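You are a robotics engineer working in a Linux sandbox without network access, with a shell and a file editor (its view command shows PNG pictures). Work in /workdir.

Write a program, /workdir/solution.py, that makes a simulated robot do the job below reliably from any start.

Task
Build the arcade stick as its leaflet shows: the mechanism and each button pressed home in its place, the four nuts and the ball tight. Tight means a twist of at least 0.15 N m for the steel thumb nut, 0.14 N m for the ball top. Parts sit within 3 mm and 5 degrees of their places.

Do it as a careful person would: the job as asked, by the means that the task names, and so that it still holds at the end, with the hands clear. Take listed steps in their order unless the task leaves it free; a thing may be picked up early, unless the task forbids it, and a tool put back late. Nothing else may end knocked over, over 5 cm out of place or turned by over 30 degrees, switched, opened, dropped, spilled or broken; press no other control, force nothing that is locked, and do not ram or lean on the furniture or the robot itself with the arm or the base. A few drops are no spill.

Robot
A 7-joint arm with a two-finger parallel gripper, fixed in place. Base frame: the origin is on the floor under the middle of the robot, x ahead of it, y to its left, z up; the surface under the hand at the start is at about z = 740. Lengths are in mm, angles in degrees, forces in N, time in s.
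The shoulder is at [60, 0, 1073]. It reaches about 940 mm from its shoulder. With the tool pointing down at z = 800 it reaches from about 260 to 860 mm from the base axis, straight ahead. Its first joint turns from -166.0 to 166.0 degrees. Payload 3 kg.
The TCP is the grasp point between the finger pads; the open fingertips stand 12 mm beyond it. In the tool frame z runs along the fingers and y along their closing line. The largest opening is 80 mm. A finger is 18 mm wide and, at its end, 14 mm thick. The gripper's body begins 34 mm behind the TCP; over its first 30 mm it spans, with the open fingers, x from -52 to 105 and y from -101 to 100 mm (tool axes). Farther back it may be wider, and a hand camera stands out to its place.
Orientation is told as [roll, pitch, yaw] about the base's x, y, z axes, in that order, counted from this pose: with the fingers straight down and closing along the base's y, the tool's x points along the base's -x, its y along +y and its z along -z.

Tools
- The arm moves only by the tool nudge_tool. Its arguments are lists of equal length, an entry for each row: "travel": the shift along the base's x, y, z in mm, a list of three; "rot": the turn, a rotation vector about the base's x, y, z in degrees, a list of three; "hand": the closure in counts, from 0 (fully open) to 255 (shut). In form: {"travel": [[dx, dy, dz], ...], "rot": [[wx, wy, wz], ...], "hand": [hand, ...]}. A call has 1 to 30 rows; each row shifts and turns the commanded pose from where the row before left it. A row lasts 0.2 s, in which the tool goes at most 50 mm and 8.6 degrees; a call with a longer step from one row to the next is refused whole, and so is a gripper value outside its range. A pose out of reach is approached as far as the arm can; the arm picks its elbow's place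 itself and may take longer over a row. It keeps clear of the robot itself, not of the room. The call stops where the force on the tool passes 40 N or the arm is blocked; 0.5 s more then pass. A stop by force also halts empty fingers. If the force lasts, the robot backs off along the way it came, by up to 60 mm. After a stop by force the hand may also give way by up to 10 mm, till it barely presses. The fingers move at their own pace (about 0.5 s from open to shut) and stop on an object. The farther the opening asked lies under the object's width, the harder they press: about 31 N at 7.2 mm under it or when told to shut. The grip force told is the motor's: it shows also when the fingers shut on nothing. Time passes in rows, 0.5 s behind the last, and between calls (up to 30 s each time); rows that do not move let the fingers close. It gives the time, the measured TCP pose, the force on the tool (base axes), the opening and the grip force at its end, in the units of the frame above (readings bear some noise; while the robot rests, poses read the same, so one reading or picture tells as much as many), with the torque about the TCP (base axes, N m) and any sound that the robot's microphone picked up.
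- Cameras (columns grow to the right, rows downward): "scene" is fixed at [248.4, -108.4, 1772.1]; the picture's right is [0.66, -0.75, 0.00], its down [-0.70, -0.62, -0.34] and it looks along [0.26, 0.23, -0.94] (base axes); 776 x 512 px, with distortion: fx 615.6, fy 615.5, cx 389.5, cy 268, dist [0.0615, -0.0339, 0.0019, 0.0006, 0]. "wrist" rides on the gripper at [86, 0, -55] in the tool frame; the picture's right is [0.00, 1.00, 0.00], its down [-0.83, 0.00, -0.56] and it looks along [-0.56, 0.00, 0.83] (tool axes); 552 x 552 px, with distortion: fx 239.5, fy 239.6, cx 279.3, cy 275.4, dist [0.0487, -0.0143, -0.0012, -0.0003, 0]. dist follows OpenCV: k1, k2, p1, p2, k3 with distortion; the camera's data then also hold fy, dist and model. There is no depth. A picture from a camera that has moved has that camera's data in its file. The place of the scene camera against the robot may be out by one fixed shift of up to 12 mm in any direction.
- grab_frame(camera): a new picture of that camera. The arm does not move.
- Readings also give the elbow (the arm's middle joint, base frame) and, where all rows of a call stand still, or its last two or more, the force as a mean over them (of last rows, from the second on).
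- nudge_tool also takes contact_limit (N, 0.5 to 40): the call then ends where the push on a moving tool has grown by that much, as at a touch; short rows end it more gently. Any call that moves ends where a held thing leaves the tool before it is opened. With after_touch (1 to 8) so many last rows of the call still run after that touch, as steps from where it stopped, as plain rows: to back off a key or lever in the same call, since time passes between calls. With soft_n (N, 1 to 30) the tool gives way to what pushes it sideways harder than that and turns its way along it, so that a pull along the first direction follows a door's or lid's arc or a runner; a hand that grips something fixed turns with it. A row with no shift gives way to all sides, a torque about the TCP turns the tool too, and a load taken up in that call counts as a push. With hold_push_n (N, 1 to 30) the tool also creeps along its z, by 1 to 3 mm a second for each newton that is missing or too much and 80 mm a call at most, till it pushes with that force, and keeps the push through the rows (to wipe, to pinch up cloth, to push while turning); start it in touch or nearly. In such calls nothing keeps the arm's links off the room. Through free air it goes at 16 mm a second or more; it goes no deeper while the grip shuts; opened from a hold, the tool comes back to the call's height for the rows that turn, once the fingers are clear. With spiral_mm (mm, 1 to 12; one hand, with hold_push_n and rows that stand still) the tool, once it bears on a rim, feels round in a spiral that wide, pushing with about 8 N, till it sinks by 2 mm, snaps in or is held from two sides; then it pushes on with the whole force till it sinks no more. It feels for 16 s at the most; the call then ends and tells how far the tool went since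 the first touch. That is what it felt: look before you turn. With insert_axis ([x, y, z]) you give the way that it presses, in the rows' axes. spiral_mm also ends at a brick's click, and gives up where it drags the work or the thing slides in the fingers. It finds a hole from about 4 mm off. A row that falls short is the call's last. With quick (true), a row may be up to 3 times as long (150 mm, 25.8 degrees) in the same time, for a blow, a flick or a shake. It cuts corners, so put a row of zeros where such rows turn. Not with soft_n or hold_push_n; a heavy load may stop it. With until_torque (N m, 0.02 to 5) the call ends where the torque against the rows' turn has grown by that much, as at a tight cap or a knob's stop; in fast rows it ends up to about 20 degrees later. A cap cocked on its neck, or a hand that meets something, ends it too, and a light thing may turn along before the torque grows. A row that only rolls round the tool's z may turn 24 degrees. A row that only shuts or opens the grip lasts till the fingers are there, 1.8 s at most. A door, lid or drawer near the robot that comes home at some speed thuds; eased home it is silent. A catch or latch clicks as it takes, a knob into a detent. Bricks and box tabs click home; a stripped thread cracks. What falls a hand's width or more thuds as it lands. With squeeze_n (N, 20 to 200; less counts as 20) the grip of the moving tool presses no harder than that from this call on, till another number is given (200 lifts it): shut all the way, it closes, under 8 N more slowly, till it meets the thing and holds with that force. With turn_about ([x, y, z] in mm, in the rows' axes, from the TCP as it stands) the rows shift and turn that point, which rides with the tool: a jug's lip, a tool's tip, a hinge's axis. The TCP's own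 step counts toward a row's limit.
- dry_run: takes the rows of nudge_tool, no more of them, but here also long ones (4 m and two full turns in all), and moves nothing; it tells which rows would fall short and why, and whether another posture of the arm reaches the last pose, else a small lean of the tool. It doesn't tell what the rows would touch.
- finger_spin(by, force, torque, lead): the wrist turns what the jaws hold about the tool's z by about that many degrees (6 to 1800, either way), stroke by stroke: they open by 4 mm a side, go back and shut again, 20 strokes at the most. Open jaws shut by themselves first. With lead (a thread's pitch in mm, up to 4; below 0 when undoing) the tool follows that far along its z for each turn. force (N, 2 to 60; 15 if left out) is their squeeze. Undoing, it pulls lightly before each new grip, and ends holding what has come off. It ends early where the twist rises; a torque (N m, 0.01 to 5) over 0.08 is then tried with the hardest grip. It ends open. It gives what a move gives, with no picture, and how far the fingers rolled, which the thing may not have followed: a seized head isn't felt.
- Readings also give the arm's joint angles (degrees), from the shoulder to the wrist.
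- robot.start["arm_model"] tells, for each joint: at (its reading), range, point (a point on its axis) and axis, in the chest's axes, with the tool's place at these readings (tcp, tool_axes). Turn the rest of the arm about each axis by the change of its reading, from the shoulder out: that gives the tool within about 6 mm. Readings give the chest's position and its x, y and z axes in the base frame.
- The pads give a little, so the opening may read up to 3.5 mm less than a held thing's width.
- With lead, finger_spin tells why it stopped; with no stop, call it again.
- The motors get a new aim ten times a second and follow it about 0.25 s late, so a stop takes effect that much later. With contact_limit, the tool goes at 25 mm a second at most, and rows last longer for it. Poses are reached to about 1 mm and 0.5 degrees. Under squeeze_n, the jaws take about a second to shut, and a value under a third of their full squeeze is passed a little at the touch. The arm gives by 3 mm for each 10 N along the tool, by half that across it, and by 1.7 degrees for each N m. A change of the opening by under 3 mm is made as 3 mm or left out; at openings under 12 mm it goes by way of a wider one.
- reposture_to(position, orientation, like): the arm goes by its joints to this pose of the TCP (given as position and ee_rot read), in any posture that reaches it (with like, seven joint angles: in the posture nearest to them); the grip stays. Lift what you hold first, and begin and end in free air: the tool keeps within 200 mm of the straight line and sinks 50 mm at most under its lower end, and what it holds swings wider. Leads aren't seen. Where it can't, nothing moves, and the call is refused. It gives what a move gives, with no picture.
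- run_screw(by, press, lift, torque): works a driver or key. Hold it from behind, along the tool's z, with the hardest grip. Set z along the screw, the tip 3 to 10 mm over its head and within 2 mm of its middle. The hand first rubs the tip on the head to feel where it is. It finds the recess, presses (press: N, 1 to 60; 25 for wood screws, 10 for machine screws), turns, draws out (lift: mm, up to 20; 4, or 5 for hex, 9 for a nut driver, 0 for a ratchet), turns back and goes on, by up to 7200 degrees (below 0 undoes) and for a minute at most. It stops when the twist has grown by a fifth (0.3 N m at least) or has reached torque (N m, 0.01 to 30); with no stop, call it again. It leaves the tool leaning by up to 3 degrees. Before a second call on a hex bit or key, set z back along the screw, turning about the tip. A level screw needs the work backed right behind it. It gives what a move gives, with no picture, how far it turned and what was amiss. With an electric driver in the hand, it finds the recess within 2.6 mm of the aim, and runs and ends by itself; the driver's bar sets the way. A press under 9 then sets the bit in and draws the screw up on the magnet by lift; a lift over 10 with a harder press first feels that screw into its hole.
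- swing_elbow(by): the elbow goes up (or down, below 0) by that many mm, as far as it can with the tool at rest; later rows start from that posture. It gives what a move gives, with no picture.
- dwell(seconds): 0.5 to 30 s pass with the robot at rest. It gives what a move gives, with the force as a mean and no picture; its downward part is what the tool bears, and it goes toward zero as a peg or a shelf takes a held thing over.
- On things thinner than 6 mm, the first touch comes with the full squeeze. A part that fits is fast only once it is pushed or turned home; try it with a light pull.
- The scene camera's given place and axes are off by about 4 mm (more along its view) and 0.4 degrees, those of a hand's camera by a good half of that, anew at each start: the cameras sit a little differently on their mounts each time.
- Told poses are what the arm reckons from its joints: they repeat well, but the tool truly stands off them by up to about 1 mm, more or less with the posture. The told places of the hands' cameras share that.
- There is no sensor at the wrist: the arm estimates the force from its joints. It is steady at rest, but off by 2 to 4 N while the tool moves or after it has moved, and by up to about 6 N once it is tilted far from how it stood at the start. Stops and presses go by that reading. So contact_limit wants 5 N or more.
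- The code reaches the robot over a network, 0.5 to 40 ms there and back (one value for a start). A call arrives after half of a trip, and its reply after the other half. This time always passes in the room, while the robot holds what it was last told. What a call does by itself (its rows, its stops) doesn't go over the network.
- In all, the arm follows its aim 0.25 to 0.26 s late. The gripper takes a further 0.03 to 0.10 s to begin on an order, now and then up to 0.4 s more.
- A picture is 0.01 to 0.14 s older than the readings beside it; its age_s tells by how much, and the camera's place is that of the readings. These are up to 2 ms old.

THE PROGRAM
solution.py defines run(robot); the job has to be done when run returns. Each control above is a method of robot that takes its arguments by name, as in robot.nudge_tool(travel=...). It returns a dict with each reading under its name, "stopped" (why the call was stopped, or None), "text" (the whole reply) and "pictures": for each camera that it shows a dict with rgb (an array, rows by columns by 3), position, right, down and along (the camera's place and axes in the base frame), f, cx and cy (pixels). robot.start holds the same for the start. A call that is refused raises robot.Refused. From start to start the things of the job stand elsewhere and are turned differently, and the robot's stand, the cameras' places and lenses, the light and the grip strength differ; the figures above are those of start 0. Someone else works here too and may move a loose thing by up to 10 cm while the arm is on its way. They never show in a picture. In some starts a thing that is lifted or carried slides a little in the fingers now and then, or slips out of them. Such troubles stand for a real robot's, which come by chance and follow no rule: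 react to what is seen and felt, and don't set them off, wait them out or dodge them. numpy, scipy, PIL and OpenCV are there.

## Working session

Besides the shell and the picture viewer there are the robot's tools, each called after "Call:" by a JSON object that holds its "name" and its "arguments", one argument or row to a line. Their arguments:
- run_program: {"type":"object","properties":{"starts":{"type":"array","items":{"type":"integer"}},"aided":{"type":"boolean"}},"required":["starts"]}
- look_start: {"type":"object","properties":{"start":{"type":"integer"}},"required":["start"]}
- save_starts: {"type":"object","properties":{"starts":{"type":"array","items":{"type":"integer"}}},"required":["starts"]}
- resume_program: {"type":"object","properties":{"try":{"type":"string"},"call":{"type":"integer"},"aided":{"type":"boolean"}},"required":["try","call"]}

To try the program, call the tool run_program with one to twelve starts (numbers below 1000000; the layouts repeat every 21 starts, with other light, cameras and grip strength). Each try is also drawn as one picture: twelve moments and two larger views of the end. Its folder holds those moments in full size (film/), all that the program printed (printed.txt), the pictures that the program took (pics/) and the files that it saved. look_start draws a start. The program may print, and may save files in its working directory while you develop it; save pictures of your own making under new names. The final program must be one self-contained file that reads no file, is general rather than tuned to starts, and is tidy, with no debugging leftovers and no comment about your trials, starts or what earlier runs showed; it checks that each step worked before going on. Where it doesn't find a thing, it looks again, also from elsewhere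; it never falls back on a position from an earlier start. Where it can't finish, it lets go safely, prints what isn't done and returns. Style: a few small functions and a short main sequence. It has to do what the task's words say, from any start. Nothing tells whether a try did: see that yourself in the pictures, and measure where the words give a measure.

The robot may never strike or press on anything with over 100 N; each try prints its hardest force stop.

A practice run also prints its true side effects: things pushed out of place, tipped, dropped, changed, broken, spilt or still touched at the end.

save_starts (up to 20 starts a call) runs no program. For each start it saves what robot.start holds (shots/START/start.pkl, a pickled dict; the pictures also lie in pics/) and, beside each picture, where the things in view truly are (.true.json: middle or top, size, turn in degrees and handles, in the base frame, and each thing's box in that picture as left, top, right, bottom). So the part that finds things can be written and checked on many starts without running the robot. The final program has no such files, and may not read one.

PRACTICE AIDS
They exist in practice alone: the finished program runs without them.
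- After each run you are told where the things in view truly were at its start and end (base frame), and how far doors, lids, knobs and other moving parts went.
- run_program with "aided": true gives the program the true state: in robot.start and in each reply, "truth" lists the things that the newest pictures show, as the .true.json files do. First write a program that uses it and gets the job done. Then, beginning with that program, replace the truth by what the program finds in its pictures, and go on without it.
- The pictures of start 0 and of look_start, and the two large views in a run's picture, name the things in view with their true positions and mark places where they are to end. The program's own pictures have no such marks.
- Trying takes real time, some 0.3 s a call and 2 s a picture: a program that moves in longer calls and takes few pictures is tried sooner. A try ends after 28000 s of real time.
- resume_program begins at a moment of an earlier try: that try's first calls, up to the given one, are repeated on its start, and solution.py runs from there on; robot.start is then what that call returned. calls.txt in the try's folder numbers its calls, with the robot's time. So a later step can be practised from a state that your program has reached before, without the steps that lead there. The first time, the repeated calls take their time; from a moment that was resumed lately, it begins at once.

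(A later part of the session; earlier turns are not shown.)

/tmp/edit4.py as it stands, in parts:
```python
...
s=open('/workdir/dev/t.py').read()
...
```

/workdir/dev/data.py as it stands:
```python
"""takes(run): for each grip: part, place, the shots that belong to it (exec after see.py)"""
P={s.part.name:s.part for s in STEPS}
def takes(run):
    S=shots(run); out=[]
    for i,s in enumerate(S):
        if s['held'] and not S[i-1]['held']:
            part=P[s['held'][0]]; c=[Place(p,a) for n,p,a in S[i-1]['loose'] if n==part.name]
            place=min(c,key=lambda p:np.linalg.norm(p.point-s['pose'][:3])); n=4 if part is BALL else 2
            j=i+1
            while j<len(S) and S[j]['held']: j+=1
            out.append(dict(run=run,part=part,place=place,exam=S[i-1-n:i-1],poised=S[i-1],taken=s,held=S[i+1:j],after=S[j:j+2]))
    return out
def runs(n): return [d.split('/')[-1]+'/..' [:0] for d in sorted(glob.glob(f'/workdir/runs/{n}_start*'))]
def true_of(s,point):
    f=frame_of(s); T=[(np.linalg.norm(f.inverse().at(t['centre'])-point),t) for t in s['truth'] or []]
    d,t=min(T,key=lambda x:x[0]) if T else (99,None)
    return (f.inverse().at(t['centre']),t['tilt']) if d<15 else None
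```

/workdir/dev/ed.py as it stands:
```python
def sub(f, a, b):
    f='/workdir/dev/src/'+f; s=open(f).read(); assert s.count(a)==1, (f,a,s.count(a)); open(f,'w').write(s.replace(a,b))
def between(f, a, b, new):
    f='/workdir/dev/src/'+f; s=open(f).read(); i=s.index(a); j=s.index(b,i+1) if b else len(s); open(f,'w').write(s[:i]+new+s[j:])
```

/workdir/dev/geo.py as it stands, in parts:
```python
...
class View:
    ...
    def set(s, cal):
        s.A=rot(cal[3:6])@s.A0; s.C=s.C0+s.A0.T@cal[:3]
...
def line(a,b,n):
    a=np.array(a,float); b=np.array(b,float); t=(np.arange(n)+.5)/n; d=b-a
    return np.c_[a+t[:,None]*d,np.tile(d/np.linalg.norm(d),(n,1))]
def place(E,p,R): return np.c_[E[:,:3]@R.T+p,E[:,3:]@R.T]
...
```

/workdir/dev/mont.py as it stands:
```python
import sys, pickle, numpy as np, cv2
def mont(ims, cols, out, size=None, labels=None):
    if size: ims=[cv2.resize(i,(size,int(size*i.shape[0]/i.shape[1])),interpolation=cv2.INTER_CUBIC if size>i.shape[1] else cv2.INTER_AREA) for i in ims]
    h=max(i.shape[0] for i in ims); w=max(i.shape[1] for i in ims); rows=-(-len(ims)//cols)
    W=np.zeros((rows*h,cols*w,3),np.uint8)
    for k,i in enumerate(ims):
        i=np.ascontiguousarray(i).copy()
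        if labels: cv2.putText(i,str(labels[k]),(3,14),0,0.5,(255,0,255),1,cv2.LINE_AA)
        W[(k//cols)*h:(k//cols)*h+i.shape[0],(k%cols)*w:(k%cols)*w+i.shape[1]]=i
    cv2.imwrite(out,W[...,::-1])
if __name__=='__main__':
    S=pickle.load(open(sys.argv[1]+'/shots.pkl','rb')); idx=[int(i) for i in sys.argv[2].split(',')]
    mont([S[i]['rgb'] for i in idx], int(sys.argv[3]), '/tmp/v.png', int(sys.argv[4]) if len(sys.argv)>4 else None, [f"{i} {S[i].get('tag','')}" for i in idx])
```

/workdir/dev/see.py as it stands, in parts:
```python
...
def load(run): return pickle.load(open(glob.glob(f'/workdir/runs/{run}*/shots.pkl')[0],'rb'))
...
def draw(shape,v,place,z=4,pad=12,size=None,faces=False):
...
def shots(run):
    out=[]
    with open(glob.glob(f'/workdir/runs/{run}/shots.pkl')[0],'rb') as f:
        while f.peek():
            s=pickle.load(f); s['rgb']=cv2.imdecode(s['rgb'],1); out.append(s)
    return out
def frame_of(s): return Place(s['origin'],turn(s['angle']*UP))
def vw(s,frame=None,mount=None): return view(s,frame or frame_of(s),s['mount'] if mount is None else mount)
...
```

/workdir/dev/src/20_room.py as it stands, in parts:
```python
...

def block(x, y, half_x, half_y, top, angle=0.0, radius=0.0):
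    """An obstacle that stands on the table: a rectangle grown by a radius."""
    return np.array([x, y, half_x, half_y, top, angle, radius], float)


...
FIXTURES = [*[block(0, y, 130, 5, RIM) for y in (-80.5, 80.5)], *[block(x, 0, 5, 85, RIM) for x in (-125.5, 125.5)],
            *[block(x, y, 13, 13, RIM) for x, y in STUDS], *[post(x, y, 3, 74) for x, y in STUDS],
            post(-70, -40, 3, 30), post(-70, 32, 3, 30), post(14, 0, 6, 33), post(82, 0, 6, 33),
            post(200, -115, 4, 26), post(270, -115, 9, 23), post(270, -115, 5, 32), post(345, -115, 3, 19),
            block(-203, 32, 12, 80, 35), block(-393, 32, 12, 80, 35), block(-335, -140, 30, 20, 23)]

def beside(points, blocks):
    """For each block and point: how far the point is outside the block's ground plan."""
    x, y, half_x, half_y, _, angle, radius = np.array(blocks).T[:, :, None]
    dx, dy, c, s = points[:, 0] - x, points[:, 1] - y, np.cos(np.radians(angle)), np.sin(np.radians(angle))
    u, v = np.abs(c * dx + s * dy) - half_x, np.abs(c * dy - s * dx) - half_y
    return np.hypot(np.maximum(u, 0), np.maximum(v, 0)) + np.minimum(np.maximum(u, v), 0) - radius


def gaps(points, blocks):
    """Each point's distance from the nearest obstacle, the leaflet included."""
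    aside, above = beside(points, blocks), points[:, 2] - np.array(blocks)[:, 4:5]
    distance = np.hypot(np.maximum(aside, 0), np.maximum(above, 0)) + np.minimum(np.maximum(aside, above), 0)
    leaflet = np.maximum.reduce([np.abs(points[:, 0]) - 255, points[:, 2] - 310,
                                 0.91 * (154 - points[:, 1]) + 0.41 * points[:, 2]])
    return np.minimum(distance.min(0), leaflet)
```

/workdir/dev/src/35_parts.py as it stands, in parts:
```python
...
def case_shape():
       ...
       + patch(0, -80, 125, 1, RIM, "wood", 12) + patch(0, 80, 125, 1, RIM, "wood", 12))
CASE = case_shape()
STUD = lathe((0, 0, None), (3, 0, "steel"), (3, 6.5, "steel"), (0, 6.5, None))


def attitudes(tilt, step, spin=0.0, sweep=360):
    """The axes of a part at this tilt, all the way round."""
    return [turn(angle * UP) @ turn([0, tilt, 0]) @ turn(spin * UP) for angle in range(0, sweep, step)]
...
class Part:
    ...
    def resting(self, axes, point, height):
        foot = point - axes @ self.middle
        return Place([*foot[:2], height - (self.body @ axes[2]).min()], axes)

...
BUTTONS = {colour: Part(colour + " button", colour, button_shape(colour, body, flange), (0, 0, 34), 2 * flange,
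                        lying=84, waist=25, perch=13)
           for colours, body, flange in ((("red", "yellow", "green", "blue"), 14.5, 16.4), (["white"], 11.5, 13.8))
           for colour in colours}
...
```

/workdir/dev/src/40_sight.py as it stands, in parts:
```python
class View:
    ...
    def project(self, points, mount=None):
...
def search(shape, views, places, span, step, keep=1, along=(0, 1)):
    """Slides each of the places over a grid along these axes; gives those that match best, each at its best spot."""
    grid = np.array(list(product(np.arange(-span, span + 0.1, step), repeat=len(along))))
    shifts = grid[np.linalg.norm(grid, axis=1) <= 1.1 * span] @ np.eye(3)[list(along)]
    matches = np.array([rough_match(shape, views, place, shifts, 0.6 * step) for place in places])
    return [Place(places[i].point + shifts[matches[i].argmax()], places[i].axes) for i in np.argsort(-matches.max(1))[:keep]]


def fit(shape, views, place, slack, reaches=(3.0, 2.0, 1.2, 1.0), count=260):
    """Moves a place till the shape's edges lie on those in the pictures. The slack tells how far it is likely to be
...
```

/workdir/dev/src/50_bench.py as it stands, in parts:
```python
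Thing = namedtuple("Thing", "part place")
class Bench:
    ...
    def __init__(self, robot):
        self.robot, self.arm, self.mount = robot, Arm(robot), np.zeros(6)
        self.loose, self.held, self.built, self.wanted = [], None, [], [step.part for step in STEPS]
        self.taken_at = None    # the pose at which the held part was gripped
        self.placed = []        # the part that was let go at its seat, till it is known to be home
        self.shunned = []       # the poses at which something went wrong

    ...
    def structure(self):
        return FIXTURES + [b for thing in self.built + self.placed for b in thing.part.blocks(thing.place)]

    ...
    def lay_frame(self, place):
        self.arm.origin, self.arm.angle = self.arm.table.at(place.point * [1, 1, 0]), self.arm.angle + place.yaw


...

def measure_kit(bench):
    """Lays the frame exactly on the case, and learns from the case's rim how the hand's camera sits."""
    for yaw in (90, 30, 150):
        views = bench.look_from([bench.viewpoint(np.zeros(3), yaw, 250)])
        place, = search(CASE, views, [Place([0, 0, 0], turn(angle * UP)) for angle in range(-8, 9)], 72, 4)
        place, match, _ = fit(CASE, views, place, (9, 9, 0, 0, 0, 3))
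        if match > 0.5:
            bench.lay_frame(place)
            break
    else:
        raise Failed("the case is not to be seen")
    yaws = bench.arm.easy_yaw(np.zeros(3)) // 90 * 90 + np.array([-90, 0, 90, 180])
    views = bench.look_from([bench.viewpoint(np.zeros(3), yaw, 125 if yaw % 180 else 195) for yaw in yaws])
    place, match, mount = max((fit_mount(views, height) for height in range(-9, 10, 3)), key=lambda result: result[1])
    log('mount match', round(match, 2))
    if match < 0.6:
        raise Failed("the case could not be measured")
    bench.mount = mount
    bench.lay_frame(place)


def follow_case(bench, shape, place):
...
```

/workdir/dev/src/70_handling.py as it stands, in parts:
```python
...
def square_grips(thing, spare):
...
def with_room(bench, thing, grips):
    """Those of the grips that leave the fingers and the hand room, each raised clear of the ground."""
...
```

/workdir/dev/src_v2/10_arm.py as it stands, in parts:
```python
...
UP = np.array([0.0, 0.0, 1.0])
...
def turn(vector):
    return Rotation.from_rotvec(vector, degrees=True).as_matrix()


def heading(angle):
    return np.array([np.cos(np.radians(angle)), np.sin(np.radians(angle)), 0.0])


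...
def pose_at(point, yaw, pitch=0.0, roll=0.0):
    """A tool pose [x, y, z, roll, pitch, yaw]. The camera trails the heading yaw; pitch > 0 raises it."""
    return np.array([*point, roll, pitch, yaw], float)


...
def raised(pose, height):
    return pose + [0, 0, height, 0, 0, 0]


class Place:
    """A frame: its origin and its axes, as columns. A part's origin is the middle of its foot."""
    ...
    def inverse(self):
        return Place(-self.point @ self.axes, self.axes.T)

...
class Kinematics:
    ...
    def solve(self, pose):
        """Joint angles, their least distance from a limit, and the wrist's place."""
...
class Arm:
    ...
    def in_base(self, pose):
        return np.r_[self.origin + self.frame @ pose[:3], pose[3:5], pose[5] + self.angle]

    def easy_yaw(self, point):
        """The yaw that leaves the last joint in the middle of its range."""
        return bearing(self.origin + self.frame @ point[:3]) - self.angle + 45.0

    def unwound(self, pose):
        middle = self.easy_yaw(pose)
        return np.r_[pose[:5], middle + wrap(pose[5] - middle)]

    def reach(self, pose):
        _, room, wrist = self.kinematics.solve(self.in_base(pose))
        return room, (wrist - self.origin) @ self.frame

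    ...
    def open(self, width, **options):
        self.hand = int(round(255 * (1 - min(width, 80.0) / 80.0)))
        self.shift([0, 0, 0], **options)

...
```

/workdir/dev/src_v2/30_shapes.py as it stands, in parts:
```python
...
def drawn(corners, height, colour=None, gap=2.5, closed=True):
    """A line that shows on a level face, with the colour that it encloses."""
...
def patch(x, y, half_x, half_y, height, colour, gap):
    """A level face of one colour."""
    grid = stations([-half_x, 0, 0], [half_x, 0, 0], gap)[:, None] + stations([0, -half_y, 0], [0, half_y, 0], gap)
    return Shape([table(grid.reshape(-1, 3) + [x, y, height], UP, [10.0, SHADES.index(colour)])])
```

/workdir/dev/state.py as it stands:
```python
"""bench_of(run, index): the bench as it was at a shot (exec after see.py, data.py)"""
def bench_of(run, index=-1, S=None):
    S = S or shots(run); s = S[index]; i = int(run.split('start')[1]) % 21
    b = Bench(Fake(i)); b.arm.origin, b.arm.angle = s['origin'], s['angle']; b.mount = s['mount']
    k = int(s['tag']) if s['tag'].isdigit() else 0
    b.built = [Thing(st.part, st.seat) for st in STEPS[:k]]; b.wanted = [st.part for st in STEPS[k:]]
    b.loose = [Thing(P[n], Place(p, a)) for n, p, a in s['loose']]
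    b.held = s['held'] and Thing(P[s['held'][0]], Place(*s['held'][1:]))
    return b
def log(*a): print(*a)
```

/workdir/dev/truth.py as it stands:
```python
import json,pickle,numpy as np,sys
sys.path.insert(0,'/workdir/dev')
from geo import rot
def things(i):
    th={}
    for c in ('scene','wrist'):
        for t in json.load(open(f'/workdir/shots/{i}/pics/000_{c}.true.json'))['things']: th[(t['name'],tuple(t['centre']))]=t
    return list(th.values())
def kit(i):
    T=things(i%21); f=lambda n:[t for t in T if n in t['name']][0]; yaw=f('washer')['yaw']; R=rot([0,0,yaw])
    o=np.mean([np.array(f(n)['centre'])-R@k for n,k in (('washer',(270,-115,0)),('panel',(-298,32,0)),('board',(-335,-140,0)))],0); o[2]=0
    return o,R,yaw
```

```bash
cd /workdir && grep -A45 '^step 17' runs/031_start27/log.txt | cut -c1-200; grep -A12 '^step 5' runs/031_start23/log.txt | cut -c1-200
```

```text
step 17 ball top call 891 t 2064.7 wall 23:20:04 cpu 89
  examine ball top 0.91 0.91 4 [358.8 158.4   0.1] T0.1 az-55 yaw-0.3 [-0.3 -1.5  1.8]
   ball votes 10.5
  take ball top [358.4 146.8   7. ] T48.5 az88 yaw-0.6 (array([358.8, 158.4,  19.9,   6. , -16.3,  93.5]), 47, 57)
   poised 0.71 1
   set down 90 [ 381.1 -161.9   30.4    0.    25.4  300. ]
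   held 0.83  0.88 [-1.9  0.2  2.4] [-0.  -5.5  0.1] w 33.0 true [ 0.4 -0.4  0.8] T42/90
   touch 2.2
  examine ball top 0.99 0.99 4 [ 376.8 -158.6   13.1] T0.0 az-175 yaw-0.2 [-1.5  0.7 -1.7]
   ball votes 1.9
  take ball top [ 376.8 -158.6   10.7] T0.0 az0 yaw0.0 (array([ 376.8, -158.6,   29.2,    0. ,    0. ,  105. ]), 47, -106)
   poised 0.89 1
   held 0.48 SLID 0.93 [-1.3 -0.5 -3. ] [-0.  -0.6  0.2] w 32.5 true [ 0.5 -0.1 -2.5] T36/0
  TROUBLE the ball top has slid in the fingers [-69.8  -4.1 132.2   0.2   0.3 150.2]  32.5
   set down 0 [ -60.5 -151.3   25.8    0.     0.6   90. ]
   held 0.95  0.96 [ 0.2 -0.2 -0.1] [ 0.   1.5 -0.2] w 32.5 true [ 1.6 -0.   1.2] T36/0
   touch 2.5
  examine ball top 0.97 0.97 4 [ -60.  -151.2   13. ] T0.1 az-135 yaw-0.3 [-0.1 -1.3 -0.1]
   ball votes 3.8
  take ball top [ -60.  -151.2   10.7] T0.0 az0 yaw0.0 (array([ -60. , -151.2,   29.2,    0. ,    0. ,   90. ]), 47, -105)
   poised 0.86 1
   held 0.50 SLID 0.93 [-0.8 -0.4 -2.5] [-0.   5.6  0.1] w 32.5 true [ 0.8 -0.3 -2.1] T37/0
  TROUBLE the ball top has slid in the fingers [-70.3  -4.1 132.9   0.4  -0.2 149.5]  32.5
   set down 0 [ -80.4 -150.8   26.5    0.    -5.6   90. ]
   held 0.94  0.95 [-0.1 -0.2 -0.1] [ 0.1  0.1 -0.1] w 32.5 true [2.  0.9 1. ] T42/0
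   touch 2.5
  examine ball top 0.95 0.95 4 [ -80.8 -149.7   13.2] T0.4 az-144 yaw-0.2 [-0.6  0.4 -0. ]
   ball votes 1.9
  take ball top [ -80.9 -149.8   10.7] T0.0 az0 yaw0.0 (array([ -80.9, -149.8,   29.2,    0. ,    0. ,   90. ]), 47, -105)
   poised 0.92 1
   held 0.55 SLID 0.91 [-0.9 -0.4 -2.1] [ 0.1 -5.6  0.1] w 32.2 true [ 0.7 -0.4 -1.3] T37/0
  TROUBLE the ball top has slid in the fingers [-69.9  -3.4 132.6   0.1   0.  149.7]  32.2
   set down 0 [ -79.6 -149.7   27.     0.     5.9  255. ]
   held 0.90  0.91 [-1.  -0.1  1. ] [ 0.   5.4 -0.1] w 32.2 true [ 1.   0.3 -0.1] T32/0
   touch 1.9
  examine ball top 0.94 0.94 4 [ -79.5 -147.8   13.1] T0.2 az17 yaw165.2 [0.7 2.9 0.5]
   ball votes 9.4
  take ball top [ -82.4 -132.9   24.7] T78.1 az-79 yaw9.0 (array([ -79.4, -147.8,   27.9,    0. ,  -24. ,  101.4]), 47, -3)
   poised 0.92 1
   set down 0 [ -79.8 -149.8   26.2    0.    54.   225. ]
   held 0.93  0.93 [-0.8 -0.5 -0.6] [ 0.  -0.6  0. ] w 33.0 true [-1.7 -0.7 -0.2] T115/0
   touch 2.4
  examine ball top 0.94 0.94 4 [ -81.1 -142.    12.3] T0.5 az157 yaw124.0 [-1.3  7.9 -0.8]
   ball votes 45.4
  take ball top [ -69.6 -132.2   31.6] T103.7 az-140 yaw-65.9 (array([ -81.2, -141.9,   27.9,    0. ,   52. , -140.1]), 47, 59)
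   poised 0.88 1
step 5 thumb nut call 330 t 893.5 wall 23:04:31 cpu 49
  follow 0.89 [ 0.5 -0.9 -0.4] 0.0
  examine thumb nut 1.01 1.01 2 [ -62.3 -127.7   11.5] T0.8 az-124 yaw-0.0 [-0.4  1.6  0.8]
  take thumb nut [ -62.3 -127.8   10.7] T0.0 az-123 yaw0.0 (array([ -62.3, -127.8,   27.3,   -0. ,  -24. ,   90. ]), 32, 1)
   poised 0.02 1
  TROUBLE the thumb nut is no longer there [ -62.7 -127.6   47.2    0.1  -23.9   89.8]  31.8
  follow 0.9 [ 0.  -0.1 -0.3] 0.0
  examine thumb nut 0.18 0.77 2 [ -26.9 -152.9   15.8] T53.4 az100 yaw96.4 [ 33.9 -16.5   0.7]
stock 13 missing []
  examine thumb nut 1.02 1.02 2 [ -28.3 -143.5   11.6] T0.8 az-119 yaw-0.0 [-0.2  0.1  0. ]
  take thumb nut [ -28.4 -143.6   10.7] T0.0 az60 yaw0.0 (array([ -28.4, -143.6,   25.7,    0. ,    0. ,   90. ]), 32, -102)
   poised 0.97 1
   held 0.88  0.91 [-0.4  0.6 -1.5] [ 1.1 -1.2  0.1] w 19.4 true [-0.  -0.3 -1. ] T0/0
```

```bash
cd /workdir && grep -A70 '^step 17' runs/031_start27/log.txt | tail -26 | cut -c1-200; grep -h -A1 'examine ball' runs/02[5-7]*/log.txt runs/031*/log.txt | grep -v '^--' | paste - - | cut -c1-140 | awk '{$1=$2=$3=""; print}' | head -50; python3 - <<'EOF'
import sys; sys.path.insert(0,'/workdir/dev')
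import truth as TR
for i in (3,6,19,0):
    print(i,[t for t in TR.things(i) if 'ball' in t['name']])
EOF
```

```text
   poised 0.88 1
   set down 90 [ -80.  -150.1   27.8    0.    38.3  240. ]
   held 0.93  0.93 [-2.3  0.3  0.9] [ 0.5 -6.  -2.9] w 32.5 true [-0.8  0.1  0.5] T88/90
   touch 0.3
  examine ball top 0.94 0.94 4 [ -72.1 -134.7   28.1] T89.6 az-120 yaw-29.3 [ 1.2  2.4 -0.2]
   ball votes 10.4
  take ball top [ -74.4 -133.7   25.6] T84.0 az-110 yaw-18.1 (array([ -79.8, -148.1,   27.6,    0. ,  -32. ,   69.7]), 47, -1)
   poised 0.79 1
   set down 0 [ -80.3 -150.3   26.2    0.    52.   225. ]
   held 0.26 SLID 0.97 [ 8.4 -0.6 12.3] [ -0.  -11.7  -0.1] w 32.0 true [ 8.9 -0.4 12. ] T44/0
   set down 90 [ -80.1 -147.8   42.4    0.   -26.3   75. ]
   held 0.89  0.9 [ 0.2  0.2 -1.3] [ 0.  -0.9  0.1] w 32.0 true [ 1.8  1.1 -0.4] T122/90
   touch 0.6
  examine ball top 0.94 0.94 4 [ -76.5 -137.6   28.5] T90.0 az-105 yaw-15.2 [-1.6 -2.4  0.6]
   ball votes 52.7
  take ball top [ -76.2 -141.5   38. ] T130.1 az-112 yaw-36.2 (array([ -80.6, -152.6,   28. ,    0. ,   -4. ,   68.3]), 47, 55)
   poised 0.94 1
   set down 90 [-160.  -149.9   26.9    0.    35.9  270. ]
   held 0.94  0.95 [-0.5  0.1  0.6] [0.  0.6 0. ] w 32.5 true [-0.2  0.3  0.5] T88/90
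   touch 0.7
  examine ball top 0.95 0.95 4 [-159.9 -168.3   28.4] T89.9 az91 yaw-179.4 [ 0.3 -2.8  0.3]
   ball votes 7.4
  take ball top [-160.1 -167.8   24.1] T76.3 az90 yaw-0.1 (array([-160.1, -152.8,   27.7,    0. ,  -24. ,  -90.1]), 47, -2)
   poised 0.89 1
   set down 0 [-160.1 -150.1   26.2    0.    52.   225. ]
   held 0.94  0.94 [-0.8 -0.1 -0.6] [-0.1 -0.  -0.4] w 32.5 true [-1.  -0.1 -0. ] T1/0
   0.93 4 [493.4 -25.7 2. ] T0.0 az-101 yaw0.2 [-0.4 -1. 0.7] ball votes 13.4
   0.98 4 [ 379.6 -159. 11.4] T0.0 az-55 yaw0.0 [-0.9 0.9 -2.7] ball votes 0.8
   0.29 4 [ 447. -169. -4.1] T0.2 az168 yaw0.0 [-12. -0. 0.1] stock 1 missing []
   0.27 4 [ 451.8 -167.9 -6.1] T0.2 az170 yaw0.2 [-10. -1.4 -1.9] stock 1 missing []
   0.95 4 [ 422.3 -166.6 12.1] T0.1 az127 yaw-0.2 [-0.4 -0.5 0.2] ball votes 0.4
   0.98 4 [ 365.2 -177.7 11.2] T0.2 az18 yaw0.5 [1.5 4.3 2.1] ball votes 3.2
   0.97 4 [ 414.9 -161.7 11.5] T0.1 az49 yaw-0.1 [0.8 3.2 0.6] ball votes 2.8
   0.97 4 [435.7 25.4 11.4] T0.1 az132 yaw0.1 [-0.6 1.9 -0.2] ball votes 0.1
   0.97 4 [ 357.6 -170.2 10.8] T0.1 az53 yaw-0.1 [0.2 1.6 1. ] ball votes 1.2
   0.99 0.99 4 [ 182.5 -184. 11.4] T0.1 az-98 yaw0.2 [ 0.3 3.4 -0.1] ball votes 0.0
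   0.98 0.98 4 [407.5 121.3 11.3] T0.1 az-133 yaw0.2 [ 0.6 -0.4 1. ] ball votes 0.2
   0.97 0.97 4 [ 436.5 -145.5 11.5] T0.1 az96 yaw0.1 [0.3 6.7 1.2] ball votes 1.4
   0.91 0.91 4 [358.8 158.4 0.1] T0.1 az-55 yaw-0.3 [-0.3 -1.5 1.8] ball votes 10.5
   0.99 0.99 4 [ 376.8 -158.6 13.1] T0.0 az-175 yaw-0.2 [-1.5 0.7 -1.7] ball votes 1.9
   0.97 0.97 4 [ -60. -151.2 13. ] T0.1 az-135 yaw-0.3 [-0.1 -1.3 -0.1] ball votes 3.8
   0.95 0.95 4 [ -80.8 -149.7 13.2] T0.4 az-144 yaw-0.2 [-0.6 0.4 -0. ] ball votes 1.9
   0.94 0.94 4 [ -79.5 -147.8 13.1] T0.2 az17 yaw165.2 [0.7 2.9 0.5] ball votes 9.4
   0.94 0.94 4 [ -81.1 -142. 12.3] T0.5 az157 yaw124.0 [-1.3 7.9 -0.8] ball votes 45.4
   0.94 0.94 4 [ -72.1 -134.7 28.1] T89.6 az-120 yaw-29.3 [ 1.2 2.4 -0.2] ball votes 10.4
   0.94 0.94 4 [ -76.5 -137.6 28.5] T90.0 az-105 yaw-15.2 [-1.6 -2.4 0.6] ball votes 52.7
   0.95 0.95 4 [-159.9 -168.3 28.4] T89.9 az91 yaw-179.4 [ 0.3 -2.8 0.3] ball votes 7.4
   0.96 0.96 4 [-160.9 -150. 11.3] T0.1 az-112 yaw-45.3 [-0.5 -0.4 0.2] ball votes 2.4
   0.99 0.99 4 [ 325.8 -159.2 11. ] T0.1 az-174 yaw0.1 [-1.8 0.3 0.6] ball votes 0.2
   0.99 0.99 4 [ 375. -167.8 11.5] T0.1 az-139 yaw0.1 [-0.7 2.6 -0. ] ball votes 0.2
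3 [{'name': 'ball top', 'centre': [801.0, 339.0, 756.0], 'size': [35.0, 35.0, 33.0], 'yaw': 0.0, 'tilt': 180, 'foot_top_z': [740.0, 773.0], 'box': [259, 456, 270, 470]}]
6 [{'name': 'ball top', 'centre': [799.0, 391.0, 757.0], 'size': [35.0, 35.0, 33.0], 'yaw': -12.0, 'tilt': 8, 'foot_top_z': [738.0, 777.0], 'box': [257, 382, 272, 398]}]
19 [{'name': 'ball top', 'centre': [561.0, -324.0, 757.0], 'size': [35.0, 35.0, 33.0], 'yaw': 82.0, 'tilt': 77, 'foot_top_z': [730.0, 785.0]}]
0 [{'name': 'ball top', 'centre': [471.0, -247.0, 767.0], 'size': [35.0, 35.0, 33.0], 'yaw': -75.0, 'tilt': 0, 'foot_top_z': [751.0, 784.0]}]
```

```bash
cd /workdir && cat > /tmp/a.py <<'EOF'
exec(open('/workdir/dev/see.py').read()); exec(open('/workdir/dev/data.py').read()); exec(open('/workdir/dev/state.py').read())
S=shots('031_start11')
idx=[i for i,s in enumerate(S) if s['tag']=='11']
b=bench_of('031_start11',idx[0],S)
part=BUTTONS['yellow']
th=Thing(part,part.resting(turn([180,0,0]),np.array([308,212,17.]),0)); b.loose=[t for t in b.loose if t.part is not part]+[th]
print(b.arm.easy_yaw(th.place.point))
G=list(with_room(b,th,square_grips(th,12)))
R=[(b.arm.reach(b.arm.unwound(g.pose))[0],b.arm.reach(b.arm.unwound(raised(g.pose,70)))[0],g) for g in G]
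R.sort(key=lambda r:-r[0])
for r in R[:8]: print(round(r[0],1),round(r[1],1),r[2].pose)
for pitch in (-60,-50,-44,-36,24,36,44,52,60):
    best=max((min(b.arm.reach(b.arm.unwound(pose_at([308,212,z],y,pitch)))[0] for z in (18,88)),y) for y in range(0,360,15))
    y=best[1]; p=b.arm.in_base(b.arm.unwound(pose_at([308,212,18],y,pitch)))
    print(pitch,best,b.arm.kinematics.solve(p)[0], [round(b.arm.reach(b.arm.unwound(pose_at([308,212,z],y,pitch)))[0]) for z in (18,50,88,130,180,250)])
EOF
python3 /tmp/a.py
```

```text
123.6914691541914
-37.2 -36.1 [308.   212.    16.98   0.    40.   -60.  ]
-37.2 -36.1 [308.   212.    16.98   0.    40.   -60.  ]
-42.4 -41.1 [308.   212.    16.88   0.    44.   -60.  ]
-42.4 -41.1 [308.   212.    16.88  -0.    44.   -60.  ]
-48.0 -46.4 [308.   212.    16.72   0.    48.   -60.  ]
-48.0 -46.4 [308.   212.    16.72   0.    48.   -60.  ]
-90.0 -90.0 [308.   212.    16.98  -0.    40.     0.  ]
-90.0 -90.0 [308.   212.    16.98   0.    40.     0.  ]
-60 (np.float64(12.538520112480043), 75) [ 45.62  86.46 -21.18  53.97   5.58 -17.06  20.33] [13, 15, 15, 16, 18, 22]
-50 (np.float64(19.12858146613), 75) [ 41.66  79.87 -12.29  57.95  -1.04  -6.51  16.81] [19, 25, 27, 29, 31, 37]
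-44 (np.float64(21.3078115234332), 75) [39.69 77.69 -8.37 57.8  -2.29  1.27 14.16] [21, 27, 33, 37, 40, 43]
-36 (np.float64(21.5501826346268), 75) [37.87 76.77 -4.88 54.55 -2.34 13.09 11.12] [22, 27, 31, 34, 36, 36]
24 (np.float64(4.545661051845322), 255) [  36.25   82.52   -2.12   37.55   -1.35   36.12 -171.93] [5, 13, 18, 21, 22, 20]
36 (np.float64(21.56317361124612), 255) [  37.88   76.77   -4.88   54.56   -2.35   13.08 -168.86] [22, 27, 31, 34, 36, 36]
44 (np.float64(21.306832898426464), 255) [  39.71   77.69   -8.38   57.81   -2.3     1.26 -165.81] [21, 27, 33, 37, 40, 41]
52 (np.float64(18.113516972435633), 255) [  42.45   80.89  -13.88   57.59   -0.25   -8.89 -162.29] [18, 24, 24, 26, 29, 34]
60 (np.float64(12.526223457526655), 255) [  45.65   86.47  -21.22   53.97    5.59  -17.06 -159.63] [13, 15, 15, 16, 18, 22]
```

```bash
cd /workdir && cat dev/truth.py; python3 - <<'EOF'
import json,glob,pickle
names=set()
for f in glob.glob('/workdir/shots/*/pics/*.true.json'):
    j=json.load(open(f)); 
    for t in (j if isinstance(j,list) else j.get('things',[])): names.add(t['name'])
print(names)
s=pickle.load(open('/workdir/shots/11/start.pkl','rb')); print(s['arm_model']['range'])
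EOF
cat > /tmp/a.py <<'EOF'
exec(open('/workdir/dev/see.py').read())
S=shots('031_start11')
mont([s['rgb'] for s in S[:12]],4,'/tmp/v.png',330,[f"{i} {s['tag']} {s['pose'][[0,1,2,5]].round()}" for i,s in enumerate(S[:12])])
EOF
python3 /tmp/a.py
```

```text
import json,pickle,numpy as np,sys
sys.path.insert(0,'/workdir/dev')
from geo import rot
def things(i):
    th={}
    for c in ('scene','wrist'):
        for t in json.load(open(f'/workdir/shots/{i}/pics/000_{c}.true.json'))['things']: th[(t['name'],tuple(t['centre']))]=t
    return list(th.values())
def kit(i):
    T=things(i%21); f=lambda n:[t for t in T if n in t['name']][0]; yaw=f('washer')['yaw']; R=rot([0,0,yaw])
    o=np.mean([np.array(f(n)['centre'])-R@k for n,k in (('washer',(270,-115,0)),('panel',(-298,32,0)),('board',(-335,-140,0)))],0); o[2]=0
    return o,R,yaw
{'ball top', 'steel thumb nut', 'arcade button', 'control panel', 'joystick mechanism', 'dust washer', 'encoder board', 'shaft sleeve'}
[[-164.0, 164.0], [-99.0, 99.0], [-164.0, 164.0], [6.0, 174.0], [-164.0, 164.0], [-33.0, 179.0], [-209.0, 119.0]]
```

View /tmp/v.png

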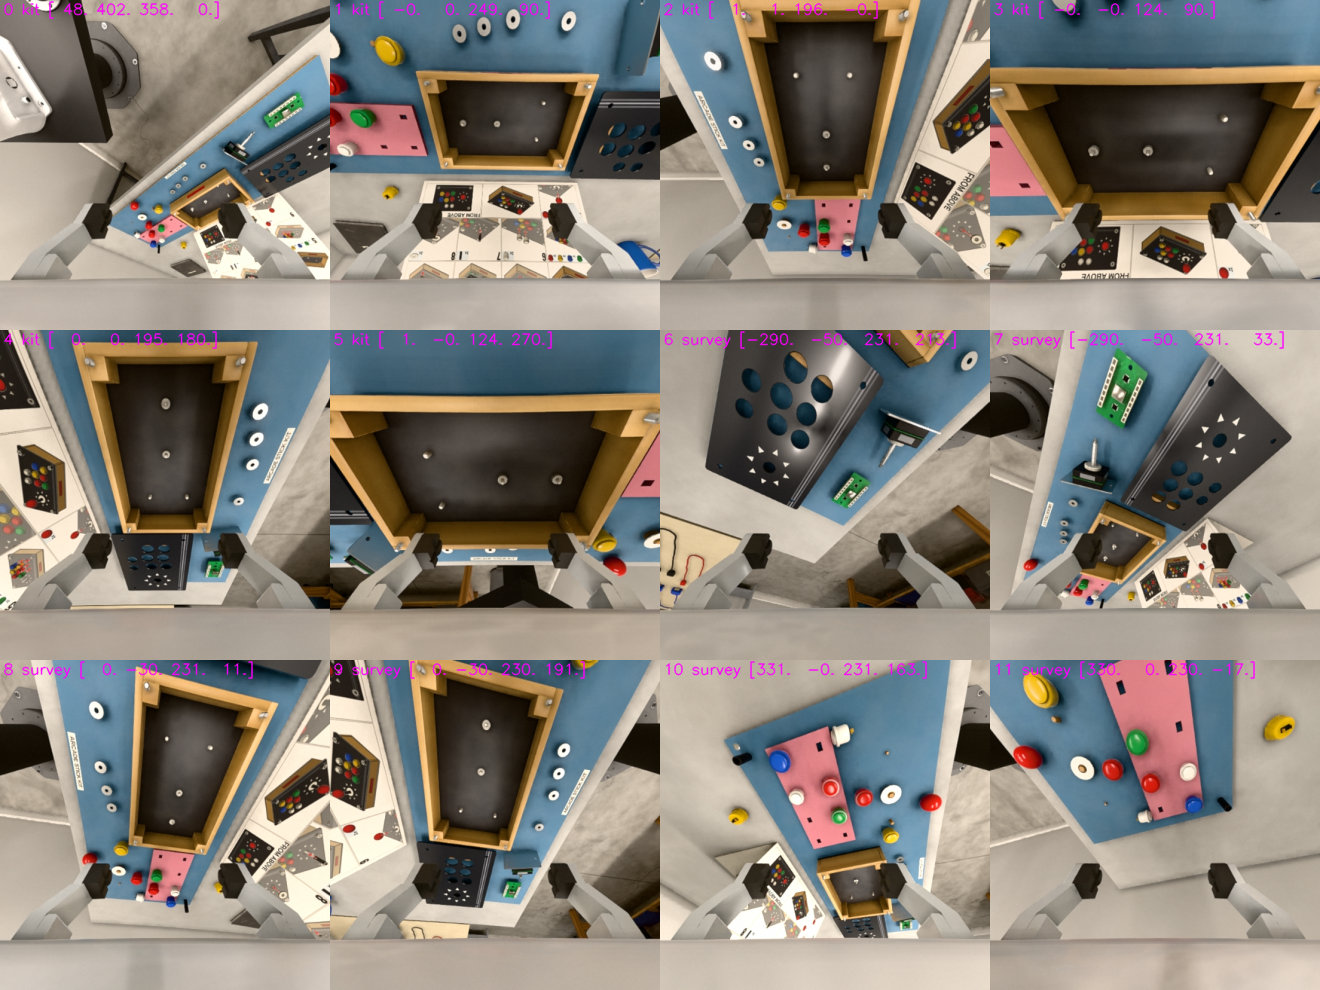

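```bash
cd /workdir && cat > /tmp/a.py <<'EOF'
exec(open('/workdir/dev/see.py').read())
ims=[];lab=[]
for r in ('031_start11','031_start1','031_start12','031_start17','031_start24','031_start25','031_start27','031_start30'):
    S=shots(r); f=frame_of(S[8]); m=S[8]['mount']
    v=vw(S[1],f,m)
    # rectify on the leaflet's plane
    x,s=np.meshgrid(np.arange(-300,300,1.0),np.arange(230,-60,-1.0))
    P3=np.stack([x,165+np.where(s>0,s*np.sin(np.radians(26)),s),np.maximum(s,0)*np.cos(np.radians(26))],-1)
    uv=np.float32(v.project(P3.reshape(-1,3)).reshape(*x.shape,2))
    im=cv2.remap(S[1]['rgb'],uv,None,cv2.INTER_LINEAR)
    for xx in (-255,-200,200,255): cv2.line(im,(xx+300,0),(xx+300,290),(255,0,255),1)
    cv2.line(im,(0,230),(600,230),(0,255,255),1)
    ims.append(im); lab.append(r)
mont(ims,2,'/tmp/v.png',None,lab)
EOF
python3 /tmp/a.py
```

```text
(no output)
```

View /tmp/v.png

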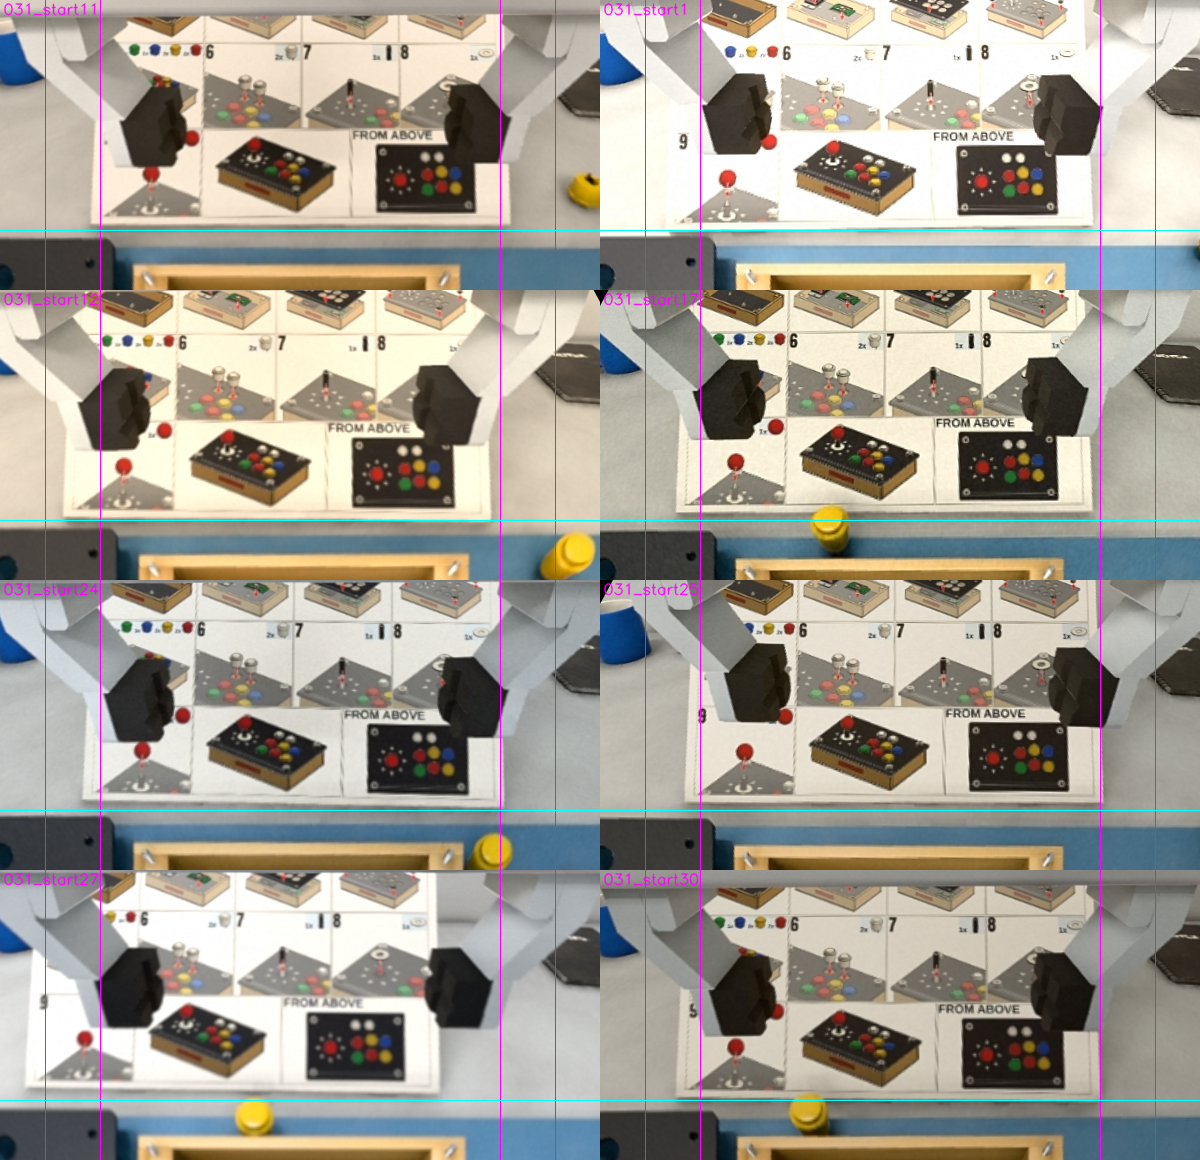

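```bash
cd /workdir && cat > /tmp/p.py <<'EOF'
exec(open('/workdir/dev/ed.py').read())
sub('20_room.py','''def block(x, y, half_x, half_y, top, angle=0.0, radius=0.0):
    """An obstacle that stands on the table: a rectangle grown by a radius."""
    return np.array([x, y, half_x, half_y, top, angle, radius], float)
''','''def block(x, y, half_x, half_y, top, angle=0.0, radius=0.0, lean=0.0):
    """An obstacle that stands on the table: a rectangle grown by a radius. It may lean towards y, by so much of its height."""
    return np.array([x, y, half_x, half_y, top, angle, radius, lean], float)
''')
between('20_room.py','def beside(',None,'''def beside(points, blocks):
    """For each block and point: how far the point is outside the block's ground plan."""
    x, y, half_x, half_y, _, angle, radius, lean = np.array(blocks).T[:, :, None]
    dx, dy = points[:, 0] - x, points[:, 1] - y - lean * points[:, 2]
    c, s = np.cos(np.radians(angle)), np.sin(np.radians(angle))
    u, v = np.abs(c * dx + s * dy) - half_x, np.abs(c * dy - s * dx) - half_y
    return np.hypot(np.maximum(u, 0), np.maximum(v, 0)) + np.minimum(np.maximum(u, v), 0) - radius


def gaps(points, blocks):
    """Each point's distance from the nearest obstacle."""
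    aside, above = beside(points, blocks), points[:, 2] - np.array(blocks)[:, 4:5]
    return (np.hypot(np.maximum(aside, 0), np.maximum(above, 0)) + np.minimum(np.maximum(aside, above), 0)).min(0)
''')
sub('30_shapes.py','''CASE = case_shape()
''','''CASE = case_shape()
LEAFLET = (drawn([(-210, 90), (-210, 0), (210, 0), (210, 90)], 0, gap=8.0, closed=False)
           + drawn([(76, 11), (175, 11), (175, 79), (76, 79)], 0) + patch(125, 20, 42, 5, 0, "dark", 8)
           + patch(100, 68, 16, 5, 0, "dark", 8) + patch(-25, 70, 12, 4, 0, "dark", 8)
           + patch(62, 45, 6, 30, 0, "white", 12) + patch(187, 45, 6, 30, 0, "white", 12))
''')
sub('50_bench.py','''        self.taken_at = None ''','''        self.leaflet = block(-20, 254, 280, 100, 310, lean=0.45)     # all the room it may take, till it is measured
        self.taken_at = None ''')
sub('50_bench.py','return FIXTURES + [b for','return FIXTURES + [self.leaflet] + [b for')
sub('50_bench.py','''    bench.mount = mount
    bench.lay_frame(place)
''','''    bench.mount = mount
    measure_leaflet(bench, views, place)
    bench.lay_frame(place)
''')
sub('50_bench.py','''def measure_kit(bench):''','''def measure_leaflet(bench, views, case):
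    """Notes where the leaflet stands, which leans back behind the case."""
    place, = search(LEAFLET, views, [case @ Place([-20, 170, 0], turn([64, 0, 0]))], 90, 4)
    place, match, _ = fit(LEAFLET, views, place, (4, 4, 0, 0, 0, 1.5), (5.0, 3.0, 2.0, 1.2))
    place = case.inverse() @ place
    log('leaflet', round(match, 2), place.point, round(place.yaw, 1))
    if match > 0.55:
        bench.leaflet = block(*(place.point + 96 * heading(place.yaw + 90))[:2], 213, 100, 310, place.yaw, lean=0.45)


def measure_kit(bench):''')
EOF
python3 /tmp/p.py; cat > /tmp/a.py <<'EOF'
exec(open('/workdir/dev/see.py').read()); exec(open('/workdir/dev/data.py').read()); exec(open('/workdir/dev/state.py').read())
ims=[];lab=[]
for r in runs('031')+runs('027'):
    with open(f'/workdir/runs/{r}/shots.pkl','rb') as fh:
        S=[]
        for _ in range(9):
            s=pickle.load(fh); s['rgb']=cv2.imdecode(s['rgb'],1); S.append(s)
    f=frame_of(S[8]); m=S[8]['mount']
    views=[vw(s,f,m) for s in S[2:6]]
    class B: pass
    print(r,end=' '); measure_leaflet(B,views,Place([0,0,0]))
    if hasattr(B,'leaflet') and len(ims)<6:
        b=B.leaflet; pl=Place([*(b[:2]-96*heading(b[5]+90)[:2]),0],turn(b[5]*UP)@turn([64,0,0]))
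        big=drawn([(-210,0),(210,0),(210,300),(-210,300)],0,gap=8.0)+LEAFLET
        for k in (7,10) if len(S)>10 else (1,7):
            ims.append(draw(big,vw(S[k],f,m),pl,size=440)[:440,:440])
mont(ims,3,'/tmp/v.png')
EOF
python3 /tmp/a.py
```

```text
031_start1 Traceback (most recent call last):
  File "/tmp/p.py", line 23, in <module>
    sub('30_shapes.py','''CASE = case_shape()
    ~~~^^^^^^^^^^^^^^^^^^^^^^^^^^^^^^^^^^^^^^
    ''','''CASE = case_shape()
    ^^^^^^^^^^^^^^^^^^^^^^^^^^
    ...<3 lines>...
               + patch(62, 45, 6, 30, 0, "white", 12) + patch(187, 45, 6, 30, 0, "white", 12))
               ^^^^^^^^^^^^^^^^^^^^^^^^^^^^^^^^^^^^^^^^^^^^^^^^^^^^^^^^^^^^^^^^^^^^^^^^^^^^^^^
    ''')
    ^^^^
  File "<string>", line 2, in sub
AssertionError: ('/workdir/dev/src/30_shapes.py', 'CASE = case_shape()\n', 0)
Traceback (most recent call last):
  File "/tmp/a.py", line 11, in <module>
    print(r,end=' '); measure_leaflet(B,views,Place([0,0,0]))
                      ^^^^^^^^^^^^^^^
NameError: name 'measure_leaflet' is not defined
```

View /tmp/v.png

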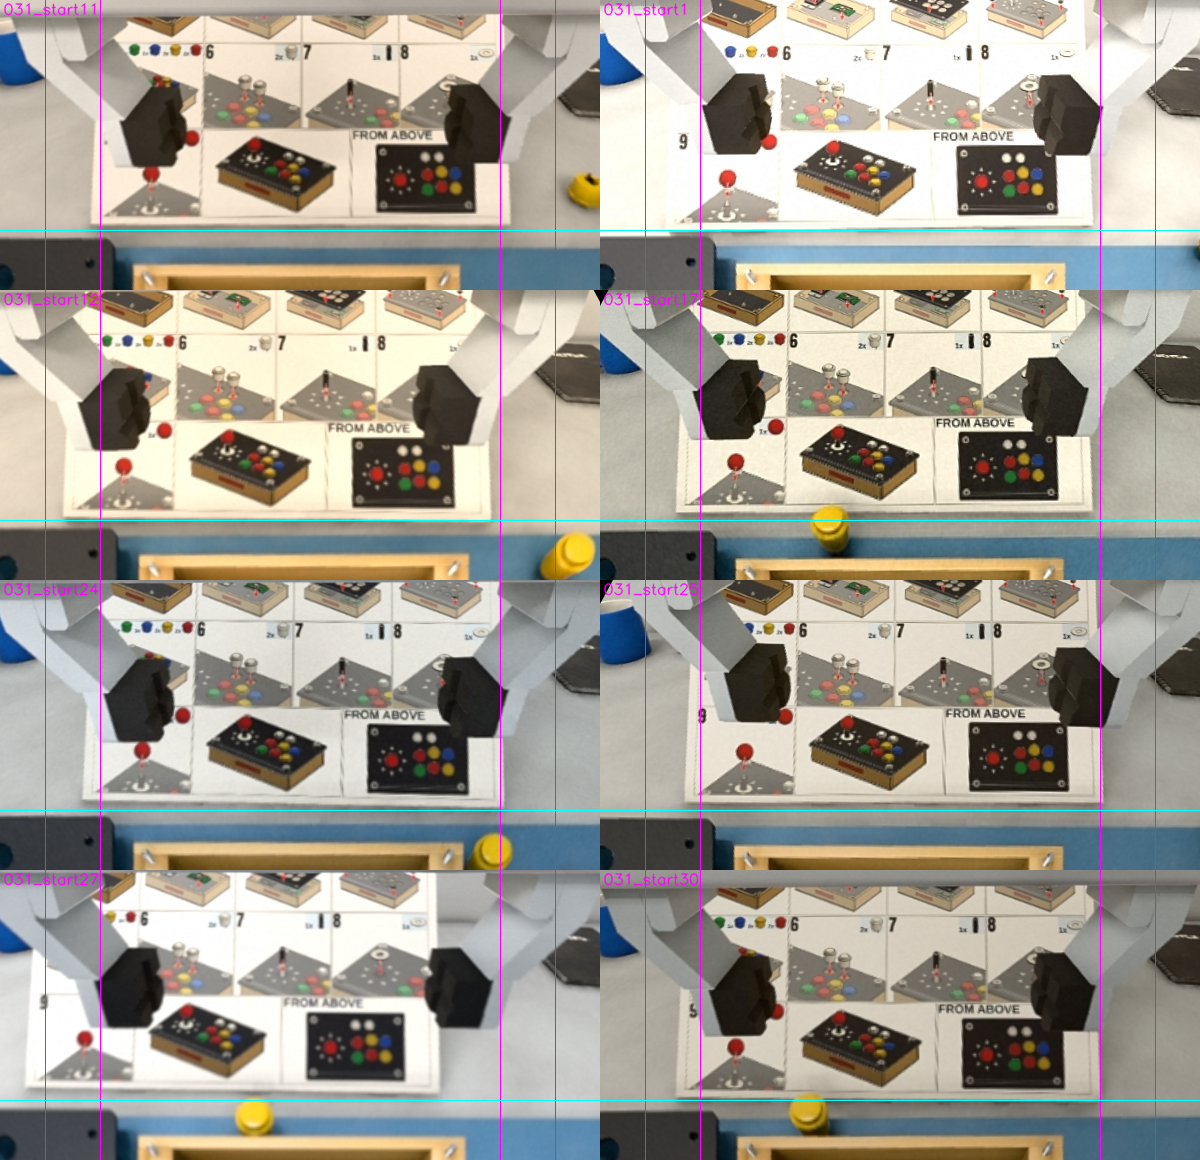

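```bash
cd /workdir && python3 - <<'EOF'
s=open('/tmp/p.py').read()
i=s.index("sub('30_shapes.py'")
exec("exec(open('/workdir/dev/ed.py').read())\n"+s[i:].replace("'30_shapes.py'","'35_parts.py'"))
EOF
rm /tmp/v.png; python3 /tmp/a.py
```

```text
031_start1 leaflet 0.75 [-17.81 166.42   0.  ] 1.0
031_start11 leaflet 0.79 [  0.8  171.95   0.  ] 0.1
031_start12 leaflet 0.83 [-25.65 165.16   0.  ] -0.6
031_start17 leaflet 0.78 [-16.08 175.13   0.  ] 0.2
031_start23 leaflet 0.77 [  0.82 172.37   0.  ] 0.1
031_start24 leaflet 0.81 [ -8.22 170.44   0.  ] -1.2
031_start25 leaflet 0.8 [ -1.71 181.34   0.  ] -0.3
031_start26 leaflet 0.79 [ 17.81 174.24   0.  ] -2.0
031_start27 leaflet 0.73 [-68.37 177.82   0.  ] -1.1
031_start30 leaflet 0.77 [-16.25 166.9    0.  ] -0.8
031_start34 leaflet 0.79 [  0.71 172.46   0.  ] 0.1
031_start37 leaflet 0.76 [ 18.01 173.     0.  ] -0.2
027_start1 leaflet 0.8 [-19.06 165.96   0.  ] 1.0
027_start10 leaflet 0.75 [-37.7  167.33   0.  ] -0.6
027_start12 leaflet 0.79 [-24.92 164.57   0.  ] -0.7
027_start13 leaflet 0.78 [  0.36 172.61   0.  ] 0.1
027_start14 leaflet 0.66 [  1.81 172.6    0.  ] 0.2
027_start15 leaflet 0.77 [  0.69 172.47   0.  ] 0.1
027_start17 leaflet 0.78 [-14.65 175.56   0.  ] 0.1
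027_start18 leaflet 0.78 [-13.99 173.3    0.  ] -1.0
027_start2 leaflet 0.77 [  1.83 173.03   0.  ] 0.1
027_start7 leaflet 0.8 [  0.86 172.46   0.  ] 0.2
027_start8 leaflet 0.78 [ -8.29 169.59   0.  ] 1.0
027_start9 leaflet 0.78 [-14.37 167.47   0.  ] -0.9
```

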